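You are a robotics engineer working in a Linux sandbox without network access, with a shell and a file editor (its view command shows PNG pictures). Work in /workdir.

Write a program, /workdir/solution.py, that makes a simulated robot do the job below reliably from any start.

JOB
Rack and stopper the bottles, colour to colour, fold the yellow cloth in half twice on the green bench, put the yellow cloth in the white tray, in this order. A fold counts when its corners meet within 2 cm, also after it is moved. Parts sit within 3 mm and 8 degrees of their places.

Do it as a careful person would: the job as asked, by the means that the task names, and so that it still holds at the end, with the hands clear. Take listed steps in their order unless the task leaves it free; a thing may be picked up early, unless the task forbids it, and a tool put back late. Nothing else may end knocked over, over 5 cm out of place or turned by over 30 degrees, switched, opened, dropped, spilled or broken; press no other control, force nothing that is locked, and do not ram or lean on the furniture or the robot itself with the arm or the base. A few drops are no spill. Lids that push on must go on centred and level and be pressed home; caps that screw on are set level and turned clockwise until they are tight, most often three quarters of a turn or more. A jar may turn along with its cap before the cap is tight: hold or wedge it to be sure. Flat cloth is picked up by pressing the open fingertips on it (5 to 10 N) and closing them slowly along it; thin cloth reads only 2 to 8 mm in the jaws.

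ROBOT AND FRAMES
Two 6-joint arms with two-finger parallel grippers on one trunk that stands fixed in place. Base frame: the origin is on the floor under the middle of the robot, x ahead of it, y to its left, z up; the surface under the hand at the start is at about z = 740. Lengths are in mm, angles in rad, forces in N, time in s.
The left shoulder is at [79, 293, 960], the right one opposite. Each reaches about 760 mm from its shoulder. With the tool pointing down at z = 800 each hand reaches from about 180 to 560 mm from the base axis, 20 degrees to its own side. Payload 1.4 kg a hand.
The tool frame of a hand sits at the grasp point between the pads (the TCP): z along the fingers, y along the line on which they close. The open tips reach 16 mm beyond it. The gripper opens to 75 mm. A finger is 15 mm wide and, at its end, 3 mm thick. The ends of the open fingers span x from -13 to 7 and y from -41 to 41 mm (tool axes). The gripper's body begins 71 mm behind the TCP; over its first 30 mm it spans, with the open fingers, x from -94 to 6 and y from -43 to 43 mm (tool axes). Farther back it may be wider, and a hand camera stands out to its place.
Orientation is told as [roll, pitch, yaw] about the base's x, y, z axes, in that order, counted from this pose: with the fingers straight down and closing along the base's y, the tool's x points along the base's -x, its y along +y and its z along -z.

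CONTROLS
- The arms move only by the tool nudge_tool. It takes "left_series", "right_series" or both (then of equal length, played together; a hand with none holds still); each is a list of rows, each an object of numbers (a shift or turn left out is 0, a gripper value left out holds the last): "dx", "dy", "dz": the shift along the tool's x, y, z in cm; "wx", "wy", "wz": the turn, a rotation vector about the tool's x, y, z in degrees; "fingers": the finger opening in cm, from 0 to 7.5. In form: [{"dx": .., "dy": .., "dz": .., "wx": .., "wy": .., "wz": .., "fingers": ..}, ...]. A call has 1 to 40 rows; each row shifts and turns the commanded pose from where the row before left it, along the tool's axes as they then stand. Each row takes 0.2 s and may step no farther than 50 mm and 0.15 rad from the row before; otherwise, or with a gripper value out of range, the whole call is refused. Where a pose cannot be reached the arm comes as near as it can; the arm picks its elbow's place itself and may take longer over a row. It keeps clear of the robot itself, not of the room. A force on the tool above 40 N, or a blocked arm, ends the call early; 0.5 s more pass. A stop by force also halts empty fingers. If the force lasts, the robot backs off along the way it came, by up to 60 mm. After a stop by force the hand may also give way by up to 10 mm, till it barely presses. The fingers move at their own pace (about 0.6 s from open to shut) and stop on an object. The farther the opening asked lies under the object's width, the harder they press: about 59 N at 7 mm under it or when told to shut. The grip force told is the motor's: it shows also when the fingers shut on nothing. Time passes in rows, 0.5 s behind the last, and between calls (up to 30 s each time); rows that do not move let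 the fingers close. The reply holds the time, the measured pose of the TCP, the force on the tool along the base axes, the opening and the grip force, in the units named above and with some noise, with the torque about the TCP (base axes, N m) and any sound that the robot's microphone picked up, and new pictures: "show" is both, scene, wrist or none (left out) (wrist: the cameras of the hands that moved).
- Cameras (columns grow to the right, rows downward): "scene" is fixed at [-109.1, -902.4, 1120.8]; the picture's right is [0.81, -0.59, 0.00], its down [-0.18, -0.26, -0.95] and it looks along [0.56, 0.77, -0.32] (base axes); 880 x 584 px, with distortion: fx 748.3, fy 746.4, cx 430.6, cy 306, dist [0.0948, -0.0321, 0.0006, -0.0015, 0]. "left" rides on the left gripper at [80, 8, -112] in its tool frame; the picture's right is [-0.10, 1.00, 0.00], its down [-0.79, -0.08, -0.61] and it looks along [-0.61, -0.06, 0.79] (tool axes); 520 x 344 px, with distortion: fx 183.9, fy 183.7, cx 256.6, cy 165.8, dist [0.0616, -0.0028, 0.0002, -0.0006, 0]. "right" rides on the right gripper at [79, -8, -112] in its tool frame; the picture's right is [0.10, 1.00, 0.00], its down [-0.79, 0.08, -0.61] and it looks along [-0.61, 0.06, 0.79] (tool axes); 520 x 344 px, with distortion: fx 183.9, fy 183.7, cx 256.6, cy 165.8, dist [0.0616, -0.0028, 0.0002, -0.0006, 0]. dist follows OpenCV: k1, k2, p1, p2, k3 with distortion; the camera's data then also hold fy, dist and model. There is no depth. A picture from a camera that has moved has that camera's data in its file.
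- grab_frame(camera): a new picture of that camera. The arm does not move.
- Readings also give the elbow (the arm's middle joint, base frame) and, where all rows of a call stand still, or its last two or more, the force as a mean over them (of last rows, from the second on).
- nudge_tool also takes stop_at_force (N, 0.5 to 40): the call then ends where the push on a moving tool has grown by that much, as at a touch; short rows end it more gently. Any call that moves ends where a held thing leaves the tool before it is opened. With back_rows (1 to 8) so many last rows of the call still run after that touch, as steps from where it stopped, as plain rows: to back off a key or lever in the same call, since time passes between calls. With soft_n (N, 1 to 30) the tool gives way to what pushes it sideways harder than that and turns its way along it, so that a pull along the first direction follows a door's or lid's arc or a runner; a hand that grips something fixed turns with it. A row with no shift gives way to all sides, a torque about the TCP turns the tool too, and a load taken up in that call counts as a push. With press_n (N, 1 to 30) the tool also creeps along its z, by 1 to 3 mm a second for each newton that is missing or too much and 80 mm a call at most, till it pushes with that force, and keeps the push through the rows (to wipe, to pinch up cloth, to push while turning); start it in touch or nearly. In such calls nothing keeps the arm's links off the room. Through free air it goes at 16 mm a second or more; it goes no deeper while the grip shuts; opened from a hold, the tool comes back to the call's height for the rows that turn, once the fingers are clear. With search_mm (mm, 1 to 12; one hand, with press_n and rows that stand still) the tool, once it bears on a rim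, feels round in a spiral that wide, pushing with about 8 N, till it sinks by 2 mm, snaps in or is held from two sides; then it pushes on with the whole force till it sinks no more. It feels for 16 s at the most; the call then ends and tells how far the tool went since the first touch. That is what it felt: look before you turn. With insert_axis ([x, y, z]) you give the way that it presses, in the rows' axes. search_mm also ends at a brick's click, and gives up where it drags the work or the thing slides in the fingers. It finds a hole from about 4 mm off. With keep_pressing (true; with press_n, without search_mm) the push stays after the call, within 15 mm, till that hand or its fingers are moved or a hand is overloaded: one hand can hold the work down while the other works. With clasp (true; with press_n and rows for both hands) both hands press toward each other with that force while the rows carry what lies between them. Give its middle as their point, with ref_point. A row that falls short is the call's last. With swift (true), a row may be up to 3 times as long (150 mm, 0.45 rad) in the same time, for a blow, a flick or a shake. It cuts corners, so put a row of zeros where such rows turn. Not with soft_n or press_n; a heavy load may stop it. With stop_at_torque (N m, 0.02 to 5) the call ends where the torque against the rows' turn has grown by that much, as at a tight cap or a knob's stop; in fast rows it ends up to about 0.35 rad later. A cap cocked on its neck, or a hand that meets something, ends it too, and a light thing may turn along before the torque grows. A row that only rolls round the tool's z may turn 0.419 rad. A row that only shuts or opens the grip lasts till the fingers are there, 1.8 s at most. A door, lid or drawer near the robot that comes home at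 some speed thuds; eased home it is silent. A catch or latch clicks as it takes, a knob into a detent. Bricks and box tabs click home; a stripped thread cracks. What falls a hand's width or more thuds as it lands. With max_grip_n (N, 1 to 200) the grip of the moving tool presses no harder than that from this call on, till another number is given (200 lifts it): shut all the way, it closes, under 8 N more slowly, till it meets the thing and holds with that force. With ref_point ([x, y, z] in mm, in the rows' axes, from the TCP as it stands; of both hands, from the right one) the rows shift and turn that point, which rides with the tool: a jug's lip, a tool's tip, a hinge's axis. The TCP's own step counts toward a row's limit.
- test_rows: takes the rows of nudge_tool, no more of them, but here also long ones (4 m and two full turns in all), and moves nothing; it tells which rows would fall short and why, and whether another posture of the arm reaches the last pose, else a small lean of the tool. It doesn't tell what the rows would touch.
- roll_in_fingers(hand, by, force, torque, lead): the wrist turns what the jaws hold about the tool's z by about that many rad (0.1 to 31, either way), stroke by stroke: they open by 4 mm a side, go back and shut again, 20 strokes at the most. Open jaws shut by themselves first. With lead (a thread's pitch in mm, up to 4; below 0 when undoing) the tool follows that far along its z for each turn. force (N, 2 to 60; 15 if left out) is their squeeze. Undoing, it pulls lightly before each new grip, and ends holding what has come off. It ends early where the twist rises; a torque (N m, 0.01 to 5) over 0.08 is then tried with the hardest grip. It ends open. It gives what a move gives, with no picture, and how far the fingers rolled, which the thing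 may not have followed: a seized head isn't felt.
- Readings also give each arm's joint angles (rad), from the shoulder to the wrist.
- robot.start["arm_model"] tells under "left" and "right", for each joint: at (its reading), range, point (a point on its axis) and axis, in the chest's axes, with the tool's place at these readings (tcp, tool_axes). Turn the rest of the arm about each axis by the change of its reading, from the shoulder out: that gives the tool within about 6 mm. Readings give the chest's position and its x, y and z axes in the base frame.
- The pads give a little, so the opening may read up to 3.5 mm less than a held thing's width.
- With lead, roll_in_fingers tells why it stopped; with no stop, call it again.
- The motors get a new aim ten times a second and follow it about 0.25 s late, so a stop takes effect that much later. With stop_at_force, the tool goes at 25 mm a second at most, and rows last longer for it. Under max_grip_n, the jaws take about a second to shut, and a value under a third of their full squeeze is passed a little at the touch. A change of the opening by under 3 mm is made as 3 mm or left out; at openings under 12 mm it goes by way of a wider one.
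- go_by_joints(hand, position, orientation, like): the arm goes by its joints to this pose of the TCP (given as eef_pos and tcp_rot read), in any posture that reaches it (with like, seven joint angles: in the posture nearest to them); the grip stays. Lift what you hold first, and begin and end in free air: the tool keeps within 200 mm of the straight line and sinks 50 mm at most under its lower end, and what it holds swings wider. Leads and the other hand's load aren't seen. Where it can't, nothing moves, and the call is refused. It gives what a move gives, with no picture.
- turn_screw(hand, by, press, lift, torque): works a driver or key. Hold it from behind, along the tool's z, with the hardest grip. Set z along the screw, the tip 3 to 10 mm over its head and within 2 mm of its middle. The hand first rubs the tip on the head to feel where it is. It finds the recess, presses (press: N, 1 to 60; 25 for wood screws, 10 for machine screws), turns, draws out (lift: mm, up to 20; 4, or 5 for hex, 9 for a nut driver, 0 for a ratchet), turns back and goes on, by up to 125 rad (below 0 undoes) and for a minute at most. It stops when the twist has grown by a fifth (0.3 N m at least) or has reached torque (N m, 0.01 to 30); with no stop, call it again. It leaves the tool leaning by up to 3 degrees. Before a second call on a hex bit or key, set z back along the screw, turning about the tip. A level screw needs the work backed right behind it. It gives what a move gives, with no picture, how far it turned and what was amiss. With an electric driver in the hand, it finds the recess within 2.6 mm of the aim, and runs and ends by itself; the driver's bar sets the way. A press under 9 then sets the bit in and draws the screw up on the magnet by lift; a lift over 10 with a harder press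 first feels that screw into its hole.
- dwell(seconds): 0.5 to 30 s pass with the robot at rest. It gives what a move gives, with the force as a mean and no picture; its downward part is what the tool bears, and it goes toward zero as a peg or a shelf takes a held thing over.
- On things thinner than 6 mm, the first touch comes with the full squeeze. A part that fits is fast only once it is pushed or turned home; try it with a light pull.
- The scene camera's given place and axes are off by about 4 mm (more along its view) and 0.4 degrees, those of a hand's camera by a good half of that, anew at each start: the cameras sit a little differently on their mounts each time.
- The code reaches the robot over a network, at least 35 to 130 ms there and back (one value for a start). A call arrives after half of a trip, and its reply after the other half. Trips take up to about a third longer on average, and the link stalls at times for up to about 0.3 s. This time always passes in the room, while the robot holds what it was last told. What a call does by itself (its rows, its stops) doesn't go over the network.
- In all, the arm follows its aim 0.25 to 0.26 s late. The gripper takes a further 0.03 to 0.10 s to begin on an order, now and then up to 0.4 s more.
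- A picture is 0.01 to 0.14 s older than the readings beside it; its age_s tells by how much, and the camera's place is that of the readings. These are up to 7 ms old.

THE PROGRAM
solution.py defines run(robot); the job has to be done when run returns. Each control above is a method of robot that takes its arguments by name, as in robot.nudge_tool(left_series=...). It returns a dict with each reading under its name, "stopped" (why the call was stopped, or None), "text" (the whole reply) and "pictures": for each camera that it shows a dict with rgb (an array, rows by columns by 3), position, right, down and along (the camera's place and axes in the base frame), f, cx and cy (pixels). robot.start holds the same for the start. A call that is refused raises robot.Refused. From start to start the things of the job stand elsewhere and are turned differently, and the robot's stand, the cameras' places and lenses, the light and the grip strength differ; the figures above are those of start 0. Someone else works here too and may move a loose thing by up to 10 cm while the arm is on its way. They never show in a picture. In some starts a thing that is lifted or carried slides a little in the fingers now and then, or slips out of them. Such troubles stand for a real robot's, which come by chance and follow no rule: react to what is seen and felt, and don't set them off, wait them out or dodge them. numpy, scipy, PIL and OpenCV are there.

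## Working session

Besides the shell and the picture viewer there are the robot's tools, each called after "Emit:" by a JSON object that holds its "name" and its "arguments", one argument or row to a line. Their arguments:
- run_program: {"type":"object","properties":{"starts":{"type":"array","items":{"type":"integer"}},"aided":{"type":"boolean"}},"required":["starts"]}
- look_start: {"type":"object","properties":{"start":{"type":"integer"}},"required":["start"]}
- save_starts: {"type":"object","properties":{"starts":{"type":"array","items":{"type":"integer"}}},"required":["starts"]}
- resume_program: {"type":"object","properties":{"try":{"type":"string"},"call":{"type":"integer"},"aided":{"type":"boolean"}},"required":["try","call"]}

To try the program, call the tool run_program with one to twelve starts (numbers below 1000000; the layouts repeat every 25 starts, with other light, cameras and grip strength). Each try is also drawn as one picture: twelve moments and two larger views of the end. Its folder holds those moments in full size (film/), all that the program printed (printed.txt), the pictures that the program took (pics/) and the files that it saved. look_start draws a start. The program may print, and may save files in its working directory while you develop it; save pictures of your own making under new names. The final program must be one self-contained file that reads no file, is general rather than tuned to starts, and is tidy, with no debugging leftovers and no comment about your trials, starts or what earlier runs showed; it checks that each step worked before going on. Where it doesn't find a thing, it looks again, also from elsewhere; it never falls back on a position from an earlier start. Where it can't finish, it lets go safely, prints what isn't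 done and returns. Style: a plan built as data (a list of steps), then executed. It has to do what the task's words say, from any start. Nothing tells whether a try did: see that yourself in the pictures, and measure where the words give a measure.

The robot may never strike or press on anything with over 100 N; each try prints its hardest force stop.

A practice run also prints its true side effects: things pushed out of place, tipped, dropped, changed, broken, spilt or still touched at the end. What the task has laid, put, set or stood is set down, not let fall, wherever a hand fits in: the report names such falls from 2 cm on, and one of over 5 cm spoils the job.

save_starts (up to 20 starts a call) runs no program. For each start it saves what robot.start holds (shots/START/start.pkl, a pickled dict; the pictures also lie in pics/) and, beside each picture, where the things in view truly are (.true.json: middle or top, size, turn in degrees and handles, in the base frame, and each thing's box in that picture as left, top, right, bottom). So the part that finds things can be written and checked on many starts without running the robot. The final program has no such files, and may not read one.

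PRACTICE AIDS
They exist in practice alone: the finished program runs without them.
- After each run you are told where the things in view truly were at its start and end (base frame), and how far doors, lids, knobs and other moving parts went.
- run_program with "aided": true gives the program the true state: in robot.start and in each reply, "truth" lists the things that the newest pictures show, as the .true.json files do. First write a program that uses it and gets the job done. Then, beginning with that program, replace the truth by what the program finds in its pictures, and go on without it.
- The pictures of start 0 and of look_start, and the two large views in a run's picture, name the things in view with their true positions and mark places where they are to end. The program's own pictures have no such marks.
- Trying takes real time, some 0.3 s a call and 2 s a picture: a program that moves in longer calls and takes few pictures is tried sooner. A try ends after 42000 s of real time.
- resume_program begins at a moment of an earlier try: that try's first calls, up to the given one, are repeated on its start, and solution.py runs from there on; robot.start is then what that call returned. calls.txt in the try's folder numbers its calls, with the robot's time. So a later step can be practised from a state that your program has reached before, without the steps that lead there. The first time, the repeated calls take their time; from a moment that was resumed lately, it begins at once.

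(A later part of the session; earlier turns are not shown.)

```bash
cd /workdir; ls; ls dev; wc -l dev/*.py; cat dev/build.sh
```

```text
__pycache__
dev
pics
runs
shots
solution.py
start0
build.sh
cal1.py
cal2.py
cal3.py
cal4.py
cal5.py
cal6.py
dbg.py
e1.py
e2.py
e3.py
e4.py
e5.py
e5b.py
e6.py
e6b.py
e7.py
ed.py
hooks.py
kin0.py
log0.py
m1_base.py
m2_vision.py
m3_world.py
m4_motion.py
m5_bottles.py
p.sh
plot.py
poses5.pkl
qc5.pkl
raw.py
sh.py
t_a.py
t_b.py
t_c.py
t_f.py
t_f2.py
t_ik.py
t_j.py
t_k.py
t_s.py
t_w.py
vis0.py
x_cloth.py
    75 dev/cal1.py
    31 dev/cal2.py
    38 dev/cal3.py
    52 dev/cal4.py
    38 dev/cal5.py
    12 dev/cal6.py
    51 dev/dbg.py
    32 dev/e1.py
    34 dev/e2.py
     8 dev/e3.py
    29 dev/e4.py
    58 dev/e5.py
    22 dev/e5b.py
    67 dev/e6.py
    20 dev/e6b.py
    12 dev/e7.py
     4 dev/ed.py
    93 dev/hooks.py
    47 dev/kin0.py
    12 dev/log0.py
   232 dev/m1_base.py
   256 dev/m2_vision.py
   287 dev/m3_world.py
    97 dev/m4_motion.py
   161 dev/m5_bottles.py
     8 dev/plot.py
    14 dev/raw.py
     4 dev/sh.py
    13 dev/t_a.py
    12 dev/t_b.py
    12 dev/t_c.py
    14 dev/t_f.py
    29 dev/t_f2.py
    12 dev/t_ik.py
    11 dev/t_j.py
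    27 dev/t_k.py
     7 dev/t_s.py
    14 dev/t_w.py
    79 dev/vis0.py
    48 dev/x_cloth.py
  2072 total
#!/bin/bash
# build.sh final | build.sh "tail files" [run call]
cd /workdir/dev
if [ "$1" = final ]; then cat m[0-9]_*.py > ../solution.py
else (cat m[0-9]_*.py | sed 's/^def run(robot):/def main(robot):/'; cat hooks.py $1) > ../solution.py; fi
if [ -n "$2" ]; then python3 - $2 $3 >> ../solution.py <<'P'
import sys,pickle,glob,zlib,base64
d=glob.glob('/workdir/runs/%s*'%sys.argv[1])[0]; s=dict(pickle.load(open(d+'/log.pkl','rb'))[0][2]); s.pop('pictures',None)
print('SNAPSHOT = %r'%base64.b64encode(zlib.compress(pickle.dumps((pickle.load(open(d+'/frozen.pkl','rb'))[int(sys.argv[2])],s)))).decode())
P
fi
python3 -m py_compile ../solution.py && wc -l ../solution.py; date
```

```bash
cd /workdir/dev; cat m1_base.py m2_vision.py
```

```text
"""Rack and stopper three bottles, fold a cloth twice and lay it in a tray."""
import cv2
import numpy as np
from scipy.ndimage import gaussian_filter1d, map_coordinates
from scipy.spatial.transform import Rotation

BENCH = 740.0
UP = np.array([0.0, 0.0, 1.0])
FINGERS_DOWN = np.diag([-1.0, 1.0, -1.0])
SIDES = ("left", "right")
COLOURS = ("red", "blue", "black")


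class Trouble(Exception):
    """A step did not work out."""


# ---------------------------------------------------------------- geometry

def turn(vector):
    return cv2.Rodrigues(np.array(vector, float))[0]


def turn_of(matrix):
    return Rotation.from_matrix(matrix).as_rotvec()


def pose(position, axes=np.eye(3)):
    frame = np.eye(4)
    frame[:3, :3], frame[:3, 3] = axes, position
    return frame


def inverse(frame):
    return pose(-frame[:3, :3].T @ frame[:3, 3], frame[:3, :3].T)


def apply(frame, points):
    return np.asarray(points, float) @ frame[:3, :3].T + frame[:3, 3]


def shifted(frame, shift, rotation=(0, 0, 0)):
    """The frame moved, and turned about its own origin, in the outer axes."""
    return pose(frame[:3, 3] + shift, turn(rotation) @ frame[:3, :3])


def gap(a, b):
    """Shift and turn that lead from frame a to frame b."""
    return np.r_[b[:3, 3] - a[:3, 3], turn_of(b[:3, :3] @ a[:3, :3].T)]


def unit(vectors):
    return vectors / np.maximum(np.linalg.norm(vectors, axis=-1, keepdims=True), 1e-9)


def bearing(vector):
    return float(np.degrees(np.arctan2(vector[1], vector[0])))


def aim(tilt, heading):
    """Tool axes with the fingers leaning toward a heading; they close level, across it."""
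    return turn(UP * np.radians(heading)) @ turn([0, -np.radians(tilt), 0]) @ FINGERS_DOWN


def circle(radius, height, angles):
    return np.c_[radius * np.cos(angles), radius * np.sin(angles), np.full(len(angles), height)]


def line(a, b, step=30.0, rows=None):
    """Poses from a to b, about a step apart, that ease in and out."""
    way = gap(a, b)
    length = max(np.linalg.norm(way[:3]), 300 * np.linalg.norm(way[3:]))
    rows = rows or int(np.ceil(1.3 * length / step)) + 1
    time = np.arange(1, rows + 1) / rows
    share = 0.4 * time + 0.6 * time * time * (3 - 2 * time)
    return [shifted(a, s * way[:3], s * way[3:]) for s in share]


# ---------------------------------------------------------------- arms

class Arm:
    """One arm: its joints, what its readings are off by, and how it trails its command."""

    JOINTS = [0, 1, 3, 4, 5, 6]
    OFFSET, SAG, BASE, SLACK, MOUNT = slice(0, 6), slice(6, 9), slice(9, 15), slice(15, 21), slice(21, 27)
    SPREAD = np.r_[np.radians([1.5, 2, 2, 4, 2.5, 2.5]), np.radians([0.7, 0.7, 0.7]),
                   5, 5, 6, np.radians([0.7, 0.7, 0.3]),
                   1.2, 1.2, 1.2, np.radians([0.3, 0.3, 0.3]),
                   1.5, 1.5, 1.5, np.radians([0.2, 0.2, 0.2])]
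    STIFFNESS = np.array([80e3, 80e3, 80e3, 40e3, 10e3, 10e3])
    FRICTION = np.radians([0.28, 0.75, 0.75, 0.55, 0.35, 0.35])

    def __init__(self, side, start):
        model = start["arm_model"][side]
        chest = pose(start["chest position"], np.array(start["chest axes"]).T)
        self.side = side
        self.home = np.array(model["at"])[self.JOINTS]
        self.range = np.array(model["range"])[self.JOINTS]
        self.points = apply(chest, np.array(model["point"])[self.JOINTS])
        self.axes = unit(np.array(model["axis"])[self.JOINTS] @ chest[:3, :3].T)
        self.tool = chest @ pose(model["tcp"], Rotation.from_matrix(np.array(model["tool_axes"]).T).as_matrix())
        self.base = self.points[0]
        self.error = np.zeros(len(self.SPREAD))
        # The readings are nearly right in position in the middle of the reach, whatever the joints' offsets.
        middle = pose(self.base + [400, 0, -100], FINGERS_DOWN)
        self.trim = np.c_[self.jacobian(self.solve(middle, self.home)[0])[1][:3],
                          np.cross(np.eye(3), middle[:3, 3] - self.base).T]
        self.lag = np.array([-self.FRICTION, self.FRICTION])
        self.take(start)
        self.command = self.read
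        self.lead = np.zeros(6)
        self.adrift = False
        self.push = self.push_wanted = 0.0
        self.load = None

    def take(self, reply):
        side = self.side
        self.q = np.array(reply[side + "_joint angles"])[self.JOINTS]
        self.read = pose(reply[side + "_eef_pos"],
                         Rotation.from_euler("xyz", reply[side + "_tcp_rot"]).as_matrix() @ FINGERS_DOWN)
        self.q = self.solve(self.read, self.q)[0]
        self.width = reply[side + "_grip_width"]
        self.force = np.array(reply[side + "_contact_force"])

    def chain(self, q):
        """The tool's pose at these joint angles, and each joint's point and axis."""
        frame, points, axes = np.eye(4), [], []
        for point, axis, angle in zip(self.points, self.axes, q - self.home):
            points.append(frame[:3, :3] @ point + frame[:3, 3])
            axes.append(frame[:3, :3] @ axis)
            rotation = turn(axis * angle)
            frame = frame @ pose(point - rotation @ point, rotation)
        return frame @ self.tool, np.array(points), np.array(axes)

    def jacobian(self, q):
        tool, points, axes = self.chain(q)
        return tool, np.vstack([np.cross(axes, tool[:3, 3] - points).T, axes.T])

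    def solve(self, goal, q):
        """Joint angles that read as this pose, and how far they fall short."""
        weight = np.array([1, 1, 1, 200, 200, 200])
        for _ in range(40):
            tool, jacobian = self.jacobian(q)
            miss = gap(tool, goal) * weight
            if np.linalg.norm(miss) < 0.02:
                break
            jacobian = jacobian * weight[:, None]
            change = jacobian.T @ np.linalg.solve(jacobian @ jacobian.T + 20 * np.eye(6), miss)
            q = np.clip(q + change * min(1, 0.3 / np.abs(change).max()), *self.range.T)
        return q, np.linalg.norm(miss)

    def truly(self, q, error=None):
        """Where the tool truly is when the joints read q."""
        error = self.error if error is None else error
        tool, points, _ = self.chain(q)
        outward = unit((points[3] - self.base) * [1, 1, 0])
        levers = np.array([(points[3] - points[1]) / 400, (points[2] - points[3]) / 250,
                           (points[3] - tool[:3, 3]) / 150]) @ outward
        sag = np.r_[0, levers * error[self.SAG], 0, 0]
        tool = self.chain(q + error[self.OFFSET] + sag)[0]
        base, slack = error[self.BASE], error[self.SLACK]
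        trim = self.trim @ np.r_[error[self.OFFSET], base[3:]]
        tool = pose(self.base + base[:3] - trim, turn(base[3:])) @ pose(-self.base) @ tool
        return shifted(tool, slack[:3], slack[3:])

    @property
    def pose(self):
        return self.truly(self.q)

    def joints_for(self, goal, q=None):
        """Joint readings at which the tool truly has this pose, and how far they fall short."""
        q, miss = self.q if q is None else q, 0.0
        for _ in range(3):
            q, miss = self.solve(self.chain(q)[0] @ inverse(self.truly(q)) @ goal, q)
        return q, miss

    def room(self, goal):
        """How far, in degrees, the joints stay from their limits and from a stretched elbow."""
        seed = self.home.copy()
        seed[0] = self.axes[0, 2] * np.radians(self.heading_to(goal[:3, 3]))
        q, miss = self.joints_for(goal, seed)
        if miss > 1:
            return -miss
        return float(np.degrees(min(np.min(q - self.range[:, 0]), np.min(self.range[:, 1] - q), q[2] - 0.35)))

    def heading_to(self, point):
        return bearing(np.asarray(point)[:2] - self.base[:2])

    def rows_to(self, postures, leads):
        """Rows for nudge_tool that command these postures, with the push changing evenly to the one wanted."""
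        rows, command = [], self.command
        pushes = np.linspace(self.push, self.push_wanted, len(postures) + 1)[1:]
        self.push = self.push_wanted
        for q, lead, push in zip(postures, leads, pushes):
            goal = self.chain(q + lead - push * self.jacobian(q)[1][2] / self.STIFFNESS)[0]
            step = inverse(command) @ goal
            shift, rotation = step[:3, 3], turn_of(step[:3, :3])
            excess = max(np.linalg.norm(shift) / 49, np.linalg.norm(rotation) / 0.147, 1)
            shift, rotation = shift / excess, rotation / excess
            command = command @ pose(shift, turn(rotation))
            rows.append(dict(zip(("dx", "dy", "dz", "wx", "wy", "wz"),
                                 map(float, np.r_[shift / 10, np.degrees(rotation)]))))
        self.command = command
        return rows

    def plan(self, path):
        """Postures along a path, each with the lead that makes up for the joints' friction."""
        postures, leads, q, lead = [], [], self.q, self.lead
        for goal in path:
            last, (q, miss) = q, self.joints_for(goal, q)
            if miss > 2 or q[2] < min(0.45, last[2]):
                raise Trouble(f"the {self.side} arm cannot reach {goal[:3, 3].round()}")
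            share = np.minimum(np.abs(q - last) / np.radians(0.15), 1)
            lead = lead + share * (np.where(q > last, self.lag[1], self.lag[0]) - lead)
            postures.append(q)
            leads.append(lead)
        return postures, leads

    def stretch(self):
        """How far each joint's command lies beyond its reading."""
        return self.solve(self.command, self.q)[0] - self.q

    def learn(self, motion):
        """Note how the joints trailed in a free move that ended with this motion."""
        if self.adrift:
            self.command, self.adrift = self.chain(self.q + self.lead)[0], False
        stretch = self.stretch()
        for joint in np.flatnonzero(np.abs(motion) > np.radians(0.4)):
            way = int(motion[joint] > 0)
            change = np.clip(stretch[joint] - self.lag[way, joint], -0.012, 0.012)
            self.lag[way, joint] += 0.5 * change
            self.lag[1 - way, joint] += 0.15 * change


# ---------------------------------------------------------------- pictures

FINGER_TIP = np.array([[6, 0, 16], [6, 3, 16], [-8, 0, 16], [6, 8, -15], [6, 0, -15], [-24, 0, -15]])
FINGER_ROOT = np.array([[6, 8, -15], [6, 0, -15], [-24, 0, -15], [6, 24, -50], [6, 27, -66], [6, 0, -66],
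                        [-88, 0, -66]])
PALM = np.array([[8, -64, -60], [8, 64, -60], [8, -45, -105], [8, 45, -105], [-30, -45, -150], [-30, 45, -150]])
EDGE_WEIGHTS = {"red": (1, -0.6, -0.6), "blue": (-1, -0.1, 0.8), "black": (-0.4, -0.4, -0.3),
                "white": (1.5, -1.6, 0.1)}
BENCH_COLOUR = np.array([127.0, 150.0, 135.0])


def ramp(values, low, high):
    return np.clip((values - low) / (high - low), 0, 1)


def sample(image, pixels):
    return map_coordinates(image, [pixels[..., 1], pixels[..., 0]], order=1, mode="nearest")


class View:
    """A picture, the pose of its camera and what of it the grippers hide."""

    def __init__(self, picture):
        axes = np.column_stack([picture["right"], picture["down"], picture["along"]])
        self.given = pose(picture["position"], Rotation.from_matrix(axes).as_matrix())
        self.camera = self.given
        self.focal = np.array([picture["f"], picture.get("fy", picture["f"])])
        self.centre = np.array([picture["cx"], picture["cy"]])
        self.distortion = np.array(picture.get("dist", np.zeros(5)), float)
        self.rgb = self.balanced(np.asarray(picture["rgb"], np.float32))
        self.hidden = np.zeros(self.rgb.shape[:2], np.uint8)
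        red, green, blue = cv2.GaussianBlur(self.rgb, (0, 0), 0.6).transpose(2, 0, 1)
        total = red + green + blue + 30
        self.shares = {
            "red": ramp((red - np.maximum(green, blue) - abs(green - blue)) / total, 0.05, 0.13),
            "blue": ramp((blue - np.maximum(red, green)) / total, 0.025, 0.08),
            "yellow": ramp((np.minimum(red, green) - blue) / total, 0.07, 0.13) * (red > 0.95 * green),
        }
        plain = 1 - np.maximum(self.shares["red"], self.shares["blue"])
        self.shares["black"] = ramp(np.maximum(np.maximum(red, green), blue), 95, 73) * plain
        self.shares["white"] = (ramp((green - red) / total, 0.038, 0.018) * ramp(green, 70, 100)
                                * plain * (1 - self.shares["yellow"]))

    @staticmethod
    def balanced(rgb):
        """The picture with its brightness and colour cast set by the green bench."""
        red, green, blue = rgb.transpose(2, 0, 1)
        bench = (green > 1.07 * red) & (green > 1.04 * blue) & (green > 70)
        if bench.mean() < 0.02:
            return rgb
        return rgb * np.clip(BENCH_COLOUR / np.median(rgb[bench], axis=0), 0.7, 1.45).astype(np.float32)

    @property
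    def eye(self):
        return self.camera[:3, 3]

    def project(self, points, camera=None):
        camera = self.camera if camera is None else camera
        local = (np.asarray(points, float) - camera[:3, 3]) @ camera[:3, :3]
        depth = np.maximum(local[..., 2], 1.0)
        x, y = local[..., 0] / depth, local[..., 1] / depth
        k1, k2, p1, p2, k3 = self.distortion
        square = np.minimum(x * x + y * y, 4.0)
        radial = 1 + square * (k1 + square * (k2 + square * k3))
        return np.stack([x * radial + 2 * p1 * x * y + p2 * (square + 2 * x * x),
                         y * radial + 2 * p2 * x * y + p1 * (square + 2 * y * y)], -1) * self.focal + self.centre

    def rays(self, pixels):
        matrix = np.array([[self.focal[0], 0, self.centre[0]], [0, self.focal[1], self.centre[1]], [0, 0, 1]])
        flat = cv2.undistortPoints(np.asarray(pixels, float).reshape(-1, 1, 2), matrix, self.distortion)
        return np.c_[flat.reshape(-1, 2), np.ones(len(flat))] @ self.camera[:3, :3].T

    def on_plane(self, pixels, height):
        rays = self.rays(pixels)
        return self.eye + rays * ((height - self.eye[2]) / np.minimum(rays[:, 2], -1e-3))[:, None]

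    def hide(self, points, margin=2):
        """Mark the convex hull of these points as hidden."""
        points = points[(points - self.eye) @ self.camera[:3, 2] > 10]
        if len(points) > 2:
            hull = cv2.convexHull(np.clip(self.project(points), -4000, 4000).round().astype(np.int32))
            cv2.fillConvexPoly(self.hidden, hull, 1)
            cv2.polylines(self.hidden, [hull], True, 1, 2 * margin)

    def hide_gripper(self, tool, width, margin=2):
        for hull in (FINGER_TIP, FINGER_ROOT):
            for side in (-1, 1):
                self.hide(apply(tool, (hull + [0, width / 2, 0]) * [1, side, 1]), margin)
        self.hide(apply(tool, PALM), margin)

    def shows(self, pixels):
        size = np.array(self.hidden.shape[::-1])
        inside = np.all((pixels > 2) & (pixels < size - 3), axis=-1)
        cells = np.clip(pixels, 0, size - 1).round().astype(int)
        return inside & (self.hidden[cells[..., 1], cells[..., 0]] == 0)

    def edges(self, colour, points, inward, reach):
        """Look across an outline for the colour's edge: its pixels, normals and where there was one."""
        pixels = self.project(points)
        along = unit(self.project(points + 0.2 * np.cross(inward, unit(points - self.eye))) - pixels)
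        normals = along[:, ::-1] * [-1, 1]
        normals *= np.sign(np.sum((self.project(points + 0.2 * inward) - pixels) * normals, 1))[:, None]
        steps = np.arange(-reach - 1.5, reach + 1.51, 0.25)
        across = pixels[:, None] + steps[None, :, None] * normals[:, None]
        image = self.rgb @ np.array(EDGE_WEIGHTS[colour], np.float32)
        profile = sum(sample(image, across + k * along[:, None]) for k in (-1, 0, 1)) / 3
        slope = 4 * gaussian_filter1d(profile, 2.6, axis=1, order=1, mode="nearest")
        best, each = np.argmax(slope[:, 6:-6], 1) + 6, np.arange(len(points))
        before, peak, after = slope[each, best - 1], slope[each, best], slope[each, best + 1]
        offset = steps[best] + 0.125 * np.clip((before - after) / np.minimum(before - 2 * peak + after, -1e-6), -1, 1)
        found = pixels + offset[:, None] * normals
        sharp = (peak > 6) & (peak >= before) & (peak >= after)
        coloured = sample(self.shares[colour], found + 1.5 * normals) > 0.25
        return found, normals, sharp & coloured & self.shows(found)


# ---------------------------------------------------------------- things

RING_OUTER, RING_INNER, RING_FLOOR, RING_TOP = 28.8, 23.35, 10.0, 26.0
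BOTTLE_RADIUS, BAND_LOW, BAND_HIGH, BOTTLE_SHOULDER, BOTTLE_TOP, NECK_RADIUS = 22.3, 20.0, 30.1, 42.0, 78.0, 8.5
HEAD_RADIUS, HEAD_LOW, HEAD_HIGH, STOPPER_TOP = 8.25, 13.4, 28.2, 42.0
TRAY_HALF, TRAY_RIM, TRAY_FLOOR = np.array([135.0, 120.0]), 24.0, 4.0
WORK_AREA = np.array([[300.0, -650.0], [720.0, 600.0]])


class Thing:
    """A rigid thing on the bench; place is the x, y, z of its foot and its turn about z."""

    SOLIDS = {"ring": [(RING_OUTER, RING_TOP)], "stopper": [(HEAD_RADIUS, HEAD_HIGH), (2.5, STOPPER_TOP)],
              "bottle": [(BOTTLE_RADIUS, BOTTLE_SHOULDER), (NECK_RADIUS, BOTTLE_TOP)], "tray": []}
    LEVEL = {"ring": RING_TOP, "bottle": 25.0, "stopper": 21.0, "tray": 15.0}

    def __init__(self, kind, colour):
        self.kind, self.colour = kind, colour
        self.name = f"{colour} {kind}"
        self.place = np.array([0, 0, BENCH + (TRAY_FLOOR if kind in ("bottle", "stopper") else 0), 0.0])
        self.known = self.seen = self.held = False
        self.seat = self.guest = None
        self.sightings = 0

    @property
    def foot(self):
        return self.place[:3].copy()

    @property
    def frame(self):
        return pose(self.place[:3], turn(UP * self.place[3]))

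    def outline(self, eye):
        """Points on the edges of its colour as seen from eye, and the way into the colour, in its frame."""
        return joined(self.tray_edges(eye) if self.kind == "tray" else self.round_edges(eye), eye)

    def round_edges(self, eye):
        distance, toward = np.hypot(eye[0], eye[1]), np.arctan2(eye[1], eye[0])
        angles = np.radians(np.arange(-176, 180, 16 if self.kind == "stopper" else 8))
        facing = np.cos(angles)

        def arc(radius, height, where, outward, upward):
            radial = circle(1, 0, toward + angles[where])
            return radial * radius + UP * height, np.cross(UP, radial), outward * radial + upward * UP

        def flanks(radius, low, high):
            half = np.arccos(min(radius / distance, 1))
            radial = circle(1, 0, toward + np.repeat([-half, half], 4))
            return radial * radius + np.tile(np.linspace(low + 3, high - 3, 4), 2)[:, None] * UP, UP, -radial

        if self.kind == "bottle":
            near = facing > BOTTLE_RADIUS / distance + 0.12
            return [arc(BOTTLE_RADIUS, BAND_LOW, near, 0, 1), arc(BOTTLE_RADIUS, BAND_HIGH, near, 0, -1)]
        if self.kind == "stopper":
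            return [arc(HEAD_RADIUS, HEAD_LOW, facing > HEAD_RADIUS / distance + 0.1, -1, 1),
                    arc(HEAD_RADIUS, HEAD_HIGH, (facing < 0) & (facing > -0.8), -1, -1),
                    flanks(HEAD_RADIUS, HEAD_LOW, HEAD_HIGH)]
        near = facing - RING_OUTER / distance
        pieces = [arc(RING_OUTER, RING_FLOOR, near > 0.05, -1, 1), arc(RING_OUTER, RING_TOP, near < -0.05, -1, -1)]
        if distance > 2.5 * RING_OUTER:
            pieces.append(flanks(RING_OUTER, RING_FLOOR, RING_TOP))
        if self.guest is None:
            for height, other in ((RING_TOP, RING_FLOOR), (RING_FLOOR, RING_TOP)):
                rim = circle(RING_INNER, height, toward + angles)
                through = eye + (rim - eye) * (other - eye[2]) / (height - eye[2])
                pieces.append(arc(RING_INNER, height, np.hypot(*through.T[:2]) < RING_INNER - 1.5, 1, 0))
        return pieces

    @staticmethod
    def tray_edges(eye):
        pieces = []
        for axis in (0, 1):
            for side in (-1, 1):
                outward, along = side * np.eye(3)[axis], np.eye(3)[1 - axis]
                stations = np.linspace(-1, 1, 16)[:, None] * (TRAY_HALF[1 - axis] - 20)
                if eye @ outward - TRAY_HALF[axis] < 0.35 * eye[2]:
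                    pieces.append((outward * TRAY_HALF[axis] + stations * along + UP * TRAY_RIM, along, -outward))
        return pieces

    def hides(self, points, eye, frame=None):
        """Which of these points lie behind it."""
        back = inverse(self.frame if frame is None else frame)
        eye, covered = apply(back, eye), np.zeros(len(points), bool)
        rays = apply(back, points) - eye
        square = np.sum(rays[:, :2] ** 2, 1) + 1e-9
        nearest = -(rays[:, :2] @ eye[:2]) / square
        miss = np.sum((eye[:2] + nearest[:, None] * rays[:, :2]) ** 2, 1)
        for radius, top in self.SOLIDS[self.kind]:
            half = np.sqrt(np.maximum((radius + 0.7) ** 2 - miss, 0) / square)
            enter, leave = np.maximum(nearest - half, 0), np.minimum(nearest + half, 1)
            heights = eye[2] + np.array([enter, leave]) * rays[:, 2]
            covered |= (enter < leave) & (heights.min(0) < top + 0.7) & (heights.max(0) > 0)
        return covered


class Load:
    """A thing in the fingers and its pose in the tool frame."""

    def __init__(self, thing, frame):
        self.thing, self.frame = thing, frame
        self.cover = np.diag(np.square([0.5, 0.5, 0.5, 0.008, 0.012, 0.008]))
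        self.seen = self.slid = False


def finger_outline(width, eye):
    """Points on the outline of both fingertips in the tool frame, and the way into the fingers."""
    depths, pieces = np.linspace(12, -6, 7), []
    edges = [(np.c_[np.full(7, 6.7), np.linspace(2.8, 6.0, 7), depths], (0, 0.15, -1), (0, -1, 0)),
             (np.c_[np.linspace(-8.0, -22.2, 7), np.zeros(7), depths], (-0.7, 0, -1), (0, 1, 0)),
             (np.array([[5.7, 1.2, 16], [5.7, 1.8, 16]]), (0, 1, 0), (-1, 0, 0))]
    for points, along, hint in edges:
        for mirror in np.array([[1, 1, 1], [1, -1, 1]]):
            pieces.append(((points + [0, width / 2, 0]) * mirror, along * mirror, hint * mirror))
    return joined(pieces, eye)


def joined(pieces, eye):
    """One outline from pieces of points, their direction and a hint at the inner side."""
    points, along, hint = (np.vstack([np.broadcast_to(piece[k], piece[0].shape) for piece in pieces])
                           for k in range(3))
    inward = unit(np.cross(along, points - eye))
    return points, inward * np.sign(np.sum(inward * hint, 1))[:, None]


def match(view, thing, points, inward, shifts, least=0.6):
    """How well the outline, moved by each shift, parts the thing's colour from the rest; 0 to 1."""
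    depth = max(9.0 if thing.kind == "tray" else 2.2, 1.3 * np.linalg.norm(points.mean(0) - view.eye) / view.focal[0])
    inner, outer = (view.project(points + side * depth * inward + shifts[:, None]) for side in (1, -1))
    shown = view.shows(inner) & view.shows(outer)
    share = view.shares[thing.colour]
    contrast = (sample(share, inner) * (1 - sample(share, outer))) * shown
    return contrast.sum(1) / np.maximum(shown.sum(1), least * len(points))


def grid(reach, step):
    steps = np.arange(-reach, reach + step / 2, step)
    x, y = np.meshgrid(steps, steps)
    return np.c_[x.ravel(), y.ravel(), np.zeros(x.size)]
```

```bash
cd /workdir/dev; cat m3_world.py m4_motion.py
```

```text
# ---------------------------------------------------------------- the world as estimated

class World:
    """A Kalman filter over the arms' errors and the things' places, fed by the hands' pictures."""

    EDGE_NOISE = 0.45

    def __init__(self, arms):
        self.arms = arms
        self.things = {thing.name: thing for thing in
                       [Thing(kind, colour) for kind in ("ring", "bottle", "stopper") for colour in COLOURS]
                       + [Thing("tray", "white")]}
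        self.state = np.concatenate([arm.error for arm in arms.values()]
                                    + [thing.place for thing in self.things.values()])
        self.cover = np.eye(len(self.state))
        self.slots, start = {}, 0
        for arm in arms.values():
            slot = self.slots[arm] = np.arange(start, start + len(arm.error))
            arm.error = self.state[start:slot[-1] + 1]
            self.cover[slot, slot] = arm.SPREAD ** 2
            start += len(slot)
        for thing in self.things.values():
            self.slots[thing] = np.arange(start, start + 4)
            thing.place = self.state[start:start + 4]
            start += 4
        self.last = {arm: arm.read for arm in arms.values()}
        self.mounted = set()

    def __getitem__(self, name):
        return self.things[name]

    def put(self, thing, place, spread, height_spread=0.3):
        """Forget what was known of a thing's place and assume this one."""
        slot = self.slots[thing]
        thing.place[:len(place)] = place
        self.cover[slot, :] = self.cover[:, slot] = 0
        self.cover[slot, slot] = np.square([spread, spread, height_spread, 0.3])
        thing.known = True

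    def age(self, arm):
        """The play in an arm changes as it moves; things may creep a little."""
        way = gap(self.last[arm], arm.read)
        self.last[arm] = arm.read
        kept = 0.99 * np.exp(-(np.linalg.norm(way[:3]) + 200 * np.linalg.norm(way[3:])) / 120)
        slot = self.slots[arm][arm.SLACK]
        self.state[slot] *= kept
        self.cover[slot, :] *= kept
        self.cover[:, slot] *= kept
        self.cover[slot, slot] += (1 - kept ** 2) * arm.SPREAD[arm.SLACK] ** 2
        for thing in self.things.values():
            slot = self.slots[thing][:2]
            self.cover[slot, slot] += (0.1 if thing.seat is None else 0.3) ** 2

    @staticmethod
    def camera(arm, view, error=None):
        mount = (arm.error if error is None else error)[arm.MOUNT]
        return arm.truly(arm.q, error) @ shifted(inverse(arm.read) @ view.given, mount[:3], mount[3:])

    def slopes(self, arm, place_of):
        """How a pose that depends on the arm's errors changes with the state."""
        here, slopes = place_of(arm.error), np.zeros((6, len(self.state)))
        for k, spread in enumerate(arm.SPREAD):
            error = arm.error.copy()
            error[k] += 0.01 * spread
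            slopes[:, self.slots[arm][k]] = gap(here, place_of(error)) / (0.01 * spread)
        return slopes

    @staticmethod
    def pixel_slopes(view, points, normals):
        """How the pixels of these points move along the normals as the points move."""
        pixels = view.project(points)
        return np.column_stack([np.sum((view.project(points + 0.01 * axis) - pixels) * normals, 1) / 0.01
                                for axis in np.eye(3)])

    def linearise(self, view, camera_slopes, thing, local, pixels, normals):
        points = apply(thing.frame, local)
        pull = self.pixel_slopes(view, points, normals)
        slopes = -np.c_[pull, np.cross(points - view.eye, pull)] @ camera_slopes
        slopes[:, self.slots[thing]] += np.c_[pull, np.cross(points - thing.foot, pull)[:, 2]]
        return slopes, np.sum((pixels - view.project(points)) * normals, 1)

    def correct(self, prior, slopes, misses, noise):
        """One Gauss-Newton step from the prior state; returns the covariance that it leaves."""
        slopes, misses = slopes / noise[:, None], misses / noise
        cover = np.linalg.solve(np.eye(len(prior)) + self.cover @ slopes.T @ slopes, self.cover)
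        self.state[:] = prior + cover @ slopes.T @ (misses + slopes @ (self.state - prior))
        return (cover + cover.T) / 2

    def touch(self, arm, point, height, noise=1.0):
        """Take in that this point of the tool rests at a known height."""
        self.age(arm)
        slopes = self.slopes(arm, lambda error: arm.truly(arm.q, error) @ pose(point))[2:3]
        miss = np.array([height - apply(arm.pose, point)[2]])
        self.cover = self.correct(self.state.copy(), slopes, miss, np.array([noise]))

    def outline(self, view, thing, frame=None):
        """The thing's outline in the base frame, without what other things hide."""
        frame = thing.frame if frame is None else frame
        local, inward = thing.outline(apply(inverse(frame), view.eye))
        points = apply(frame, local)
        clear = np.ones(len(points), bool)
        for other in self.things.values():
            if other is not thing and other.known and not other.held and other is not thing.seat:
                clear &= ~other.hides(points, view.eye)
        for arm in self.arms.values():
            if arm.load and arm.load.thing is not thing:
                clear &= ~arm.load.thing.hides(points, view.eye, arm.pose @ arm.load.frame)
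        return points[clear], inward[clear] @ frame[:3, :3].T

    def search_near(self, view, thing, reach):
        """The best place near the one assumed, its score, and what share of the outline is in sight."""
        points, inward = self.outline(view, thing)
        shown = np.sum(view.shows(view.project(points)))
        if shown < (10 if thing.kind == "stopper" else 18):
            return thing.place, 0.0, 0.0
        shifts = grid(reach, max(1.0, reach / 12))
        scores = match(view, thing, points, inward, shifts, 0.8 * shown / len(points))
        best = np.argmax(scores - 0.1 * np.linalg.norm(shifts, axis=1) / reach)
        whole = len(thing.outline(apply(inverse(thing.frame), view.eye))[0])
        return thing.place + np.r_[shifts[best], 0], scores[best], shown / whole

    def search_all(self, view, thing):
        """The best place anywhere on the bench, and its score."""
        rows, columns = np.nonzero((view.shares[thing.colour] > 0.6) & (view.hidden == 0))
        best = (thing.place.copy(), 0.0)
        if len(rows) < 8:
            return best
        spots = view.on_plane(np.c_[columns, rows], thing.place[2] + thing.LEVEL[thing.kind])[:, :2]
        spots = spots[np.all((spots > WORK_AREA[0]) & (spots < WORK_AREA[1]), axis=1)]
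        tray = thing.kind == "tray"
        spots = spots[np.linalg.norm(spots - view.eye[:2], axis=1) < 450]
        if thing.known:
            spots = spots[np.linalg.norm(spots - thing.place[:2], axis=1) < (330 if tray else 160)]
        cells, counts = np.unique(np.round(spots / (70 if tray else 30)), axis=0, return_counts=True)
        shifts = grid(36, 4) if tray else grid(30, 1.5)
        for cell in cells[counts >= (60 if tray else 4)]:
            for angle in np.radians(np.arange(-90, 90, 6)) if tray else [0.0]:
                frame = pose(np.r_[cell * (70 if tray else 30), thing.place[2]], turn(UP * angle))
                local, inward = thing.outline(apply(inverse(frame), view.eye))
                pick = slice(None, None, 1 if thing.kind == "stopper" else 2)
                scores = match(view, thing, apply(frame, local[pick]), inward[pick] @ frame[:3, :3].T, shifts)
                for other in self.things.values():
                    if other is not thing and other.known and not other.held and other.colour == thing.colour:
                        apart = other.SOLIDS[other.kind][0][0] + thing.SOLIDS[thing.kind][0][0] + 6
                        scores[np.linalg.norm((frame[:3, 3] + shifts - other.foot)[:, :2], axis=1) < apart] = 0
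                if scores.max() > best[1]:
                    best = np.r_[frame[:3, 3] + shifts[scores.argmax()], angle], scores.max()
        return best

    def sight(self, view, thing, camera_slopes):
        """Where the picture roughly shows the thing, or None; a thing that was moved is placed anew."""
        if thing.known:
            spot = apply(thing.frame, [[0, 0, thing.LEVEL[thing.kind]]] * 2)
            pull = self.pixel_slopes(view, spot, np.eye(2))
            slopes = self.linearise(view, camera_slopes, thing, spot - thing.foot, np.zeros((2, 2)), np.eye(2))[0]
            slopes = np.linalg.pinv(pull[:, :2], 1e-3) @ slopes
            doubt = np.sqrt(np.linalg.eigvalsh(slopes @ self.cover @ slopes.T)[-1])
            place, score, in_sight = self.search_near(view, thing, np.clip(3 * doubt + 2, 4, 45))
            if score > 0.45:
                return place
            if in_sight < 0.6 or thing.seat is not None:
                return None
        if thing.kind in ("bottle", "stopper") and not self[thing.colour + " ring"].known:
            return None
        place, score = self.search_all(view, thing)
        if score < 0.62:
            return None
        moved = thing.known and thing.kind in ("bottle", "stopper")
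        thing.sightings = 0
        self.put(thing, place, 100, 2.0 if moved else 0.3)
        return place

    def observe(self, arm, picture, kinds=("ring", "bottle", "stopper")):
        """Take in a picture of this arm's camera and return its view."""
        self.age(arm)
        view = View(picture)
        if arm not in self.mounted and arm.width > 70:
            self.find_mount(arm, view)
        view.camera = self.camera(arm, view)
        view.hide_gripper(arm.pose, arm.width)
        for other in self.arms.values():
            if other is not arm:
                view.hide_gripper(other.pose, other.width, 6)
        camera_slopes = self.slopes(arm, lambda error: self.camera(arm, view, error))
        sighted = {}
        for thing in self.things.values():
            thing.seen = False
            place = self.sight(view, thing, camera_slopes) if thing.kind in kinds and not thing.held else None
            if place is not None:
                level = np.array([[0, 0, thing.LEVEL[thing.kind]]] * 2)
                sighted[thing] = level, view.project(level + place[:3]), np.eye(2)
        prior, cover = self.state.copy(), self.cover
        for reaches in ((0, 0), (0, 0), (3, 9), (2, 5), (1.5, 3), (1.5, 2)):
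            rows = []
            for thing, rough in sighted.items():
                reach = reaches[thing.kind == "tray"]
                marks = self.marks(view, thing, reach) if reach else rough
                thing.seen = marks is not None
                if thing.seen:
                    slopes, misses = self.linearise(view, camera_slopes, thing, *marks)
                    noise = self.EDGE_NOISE * np.hypot(1, 4 * misses / reach) if reach else np.full(2, 1.5)
                    rows.append((slopes, misses, noise * (1.5 if thing.kind == "tray" else 1)))
            if not rows:
                self.state[:], cover = prior, self.cover
                break
            slopes, misses, noise = (np.concatenate(part) for part in zip(*rows))
            cover = self.correct(prior, slopes, misses, noise)
            view.camera = self.camera(arm, view)
        self.cover = cover
        view.camera = self.camera(arm, view)
        for thing in sighted:
            thing.sightings += thing.seen
        if arm.load:
            self.find_load(arm, view)
        return view

    def find_mount(self, arm, view):
        """Tell from the fingertips in its picture how the camera sits on the hand."""
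        prior, slot = self.state.copy(), self.slots[arm][arm.MOUNT]
        for reach in (6.0, 4.0, 2.0, 1.5):
            view.camera = inverse(arm.pose) @ self.camera(arm, view)
            points, inward = finger_outline(arm.width, view.eye)
            pixels, normals, good = view.edges("black", points, inward, reach)
            pull = self.pixel_slopes(view, points, normals)
            slopes = np.zeros((len(points), len(prior)))
            slopes[:, slot] = -np.c_[pull, np.cross(points - view.eye, pull)]
            misses = np.sum((pixels - view.project(points)) * normals, 1)
            noise = np.where(good, 0.4, 1e3) * np.sqrt(1 + (misses / (0.4 * reach)) ** 2)
            cover = self.correct(prior, slopes, misses, noise)
        if np.mean(good & (np.abs(misses) < 0.5)) > 0.8:
            self.cover = cover
            self.mounted.add(arm)
        else:
            self.state[:] = prior

    def find_load(self, arm, view):
        """Measure how the held thing sits in the fingers; it may have slid."""
        load, tool = arm.load, arm.pose
        thing, middle = load.thing, UP * load.thing.LEVEL[load.thing.kind]
        centred, best = load.frame @ pose(middle), None
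        shifts = grid(12, 0.75)[:, [0, 2, 1]]
        for swing in np.radians([0, -8, 8, -16, 16, -25, 25]):
            frame = shifted(centred, 0, [0, swing, 0])
            points, inward = self.outline(view, thing, tool @ frame @ pose(-middle))
            if len(points):
                scores = match(view, thing, points, inward, shifts @ tool[:3, :3].T)
                scores -= 0.012 * np.linalg.norm(shifts, axis=1) + 0.4 * abs(swing)
                if best is None or scores.max() > best[0]:
                    best = scores.max(), shifted(frame, shifts[scores.argmax()])
        load.seen = load.slid = False
        if best is None or best[0] < 0.25:
            return
        loose = np.diag(np.square([3, 0.3, 3, 0.005, 0.1, 0.005]))
        for cover in (load.cover + 1e-4 * loose, load.cover + loose):
            frame = best[1]
            for reach in (2.5, 1.5, 1.5, 1.5):
                marks = self.marks(view, thing, reach, tool @ frame @ pose(-middle))
                if marks is None:
                    break
                points = apply(tool @ frame, marks[0] - middle)
                pull = self.pixel_slopes(view, points, marks[2]) @ tool[:3, :3]
                slopes = np.c_[pull, np.cross((marks[0] - middle) @ frame[:3, :3].T, pull)]
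                misses = np.sum((marks[1] - view.project(points)) * marks[2], 1)
                noise = self.EDGE_NOISE * np.sqrt(1 + (misses / (0.25 * reach)) ** 2)
                weighted = slopes / noise[:, None]
                after = np.linalg.inv(np.linalg.inv(cover) + weighted.T @ weighted)
                change = after @ weighted.T @ ((misses + slopes @ gap(centred, frame)) / noise)
                frame = shifted(centred, change[:3], change[3:])
            load.seen = marks is not None
            if load.seen and (load.slid or change @ np.linalg.solve(cover, change) < 9):
                load.frame, load.cover = frame @ pose(-middle), after + np.diag(np.square([0.15] * 3 + [0.003] * 3))
                return
            load.slid = True

    def marks(self, view, thing, reach, frame=None):
        """The edges found for a thing: points in its frame, pixels and normals; None if too few."""
        frame = thing.frame if frame is None else frame
        points, inward = self.outline(view, thing, frame)
        shown = view.shows(view.project(points))
        if shown.sum() < 6:
            return None
        pixels, normals, good = view.edges(thing.colour, points[shown], inward[shown], reach)
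        if good.sum() < max(6, 0.45 * shown.sum()):
            return None
        return apply(inverse(frame), points[shown][good]), pixels[good], normals[good]


# ---------------------------------------------------------------- moving and looking

class Cell:
    """The robot with its two arms and what it knows of the bench."""

    def __init__(self, robot):
        self.robot = robot
        self.arms = {side: Arm(side, robot.start) for side in SIDES}
        self.left, self.right = self.arms["left"], self.arms["right"]
        self.world = World(self.arms)
        self.reply = robot.start

    def send(self, rows, **options):
        """Play the rows of each arm; True if they ran to their end."""
        self.reply = self.robot.nudge_tool(**{arm.side + "_series": series for arm, series in rows.items()},
                                           **options)
        for arm in self.arms.values():
            arm.take(self.reply)
        short = "out of reach" in self.reply["text"]
        astray = any(np.linalg.norm(gap(arm.read, arm.command)[:3]) > 60 for arm in rows)
        if self.reply["stopped"] or short or astray:
            for arm in rows:
                arm.command, arm.lead, arm.adrift = arm.read, np.zeros(6), True
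                arm.push = arm.push_wanted = 0.0
        if short or (astray and not self.reply["stopped"]):
            raise Trouble("an arm did not get where it was sent")
        return not self.reply["stopped"]

    def glide(self, paths, fingers=None, free=True, **options):
        """Lead the tools along paths of equal length, one pose to a row."""
        plans = {arm: arm.plan(path) for arm, path in paths.items()}
        starts = {arm: arm.q for arm in paths}
        count = len(next(iter(paths.values())))
        for first in range(0, count, 40):
            rows = {}
            for arm, (postures, leads) in plans.items():
                rows[arm] = arm.rows_to(postures[first:first + 40], leads[first:first + 40])
                arm.lead = leads[first + len(rows[arm]) - 1]
                if fingers is not None:
                    rows[arm][0]["fingers"] = fingers / 10
            if not self.send(rows, **options):
                return False
        for arm, (postures, _) in plans.items():
            if free:
                arm.learn(postures[-1] - (postures[-4] if count > 3 else starts[arm]))
        return True

    def move_both(self, goals, step=30.0, rows=None, **options):
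        rows = rows or max(len(line(arm.pose, goal, step)) for arm, goal in goals.items())
        return self.glide({arm: line(arm.pose, goal, rows=rows) for arm, goal in goals.items()}, **options)

    def park(self, *arms):
        """Lift these hands and take them to their own sides, out of the way."""
        for arm in arms:
            self.rise(arm, BENCH + 170)
        self.move_both({arm: pose([arm.base[0] + 250, 1.05 * arm.base[1], BENCH + 200], aim(15, 0)) for arm in arms},
                       step=40, fingers=75)

    def move(self, arm, *goals, step=30.0, **options):
        path = [arm.pose]
        for goal in goals:
            path += line(path[-1], goal, step)
        return self.glide({arm: path[1:]}, **options)

    def settle(self, arm, goal, point=(0, 0, 0), tolerance=0.7, tries=6):
        """Coax the joints until this point of the tool is where the goal puts it."""
        for _ in range(tries):
            miss = apply(goal, point) - apply(arm.pose, point)
            if np.linalg.norm(miss * [1, 1, 0.4]) < tolerance and np.linalg.norm(gap(arm.pose, goal)[3:]) < 0.02:
                return True
            twist = gap(arm.pose, goal)[3:]
            weight = np.array([1, 1, 0.5, 40, 40, 25])
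            tool, jacobian = arm.jacobian(arm.q)
            jacobian[:3] += np.cross(jacobian[3:].T, tool[:3, :3] @ point).T
            jacobian *= weight[:, None]
            need = np.linalg.solve(jacobian.T @ jacobian + 30 ** 2 * np.eye(6),
                                   jacobian.T @ (np.r_[miss, twist] * weight))
            stretch = arm.stretch()
            lead = np.where(need > 0, np.maximum(stretch, 0.8 * arm.lag[1]), np.minimum(stretch, 0.8 * arm.lag[0]))
            arm.lead = np.where(np.abs(need) > np.radians(0.05), lead, stretch)
            if not self.send({arm: arm.rows_to([arm.q + need / 2, arm.q + need], [arm.lead] * 2)}):
                break
        return False

    def grip(self, arms, opening, rows=2, **options):
        self.send({arm: [{"fingers": opening / 10}] + [{}] * rows for arm in arms}, **options)

    def look(self, arm, kinds=("ring", "bottle", "stopper")):
        self.send({arm: [{}]}, show="wrist")
        return self.world.observe(arm, self.reply["pictures"][arm.side], kinds)

    def rise(self, arm, height, **options):
        """Go straight up to this height of the tool, if it is lower."""
        if arm.pose[2, 3] < height - 3:
            self.move(arm, shifted(arm.pose, UP * (height - arm.pose[2, 3])), **options)
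```

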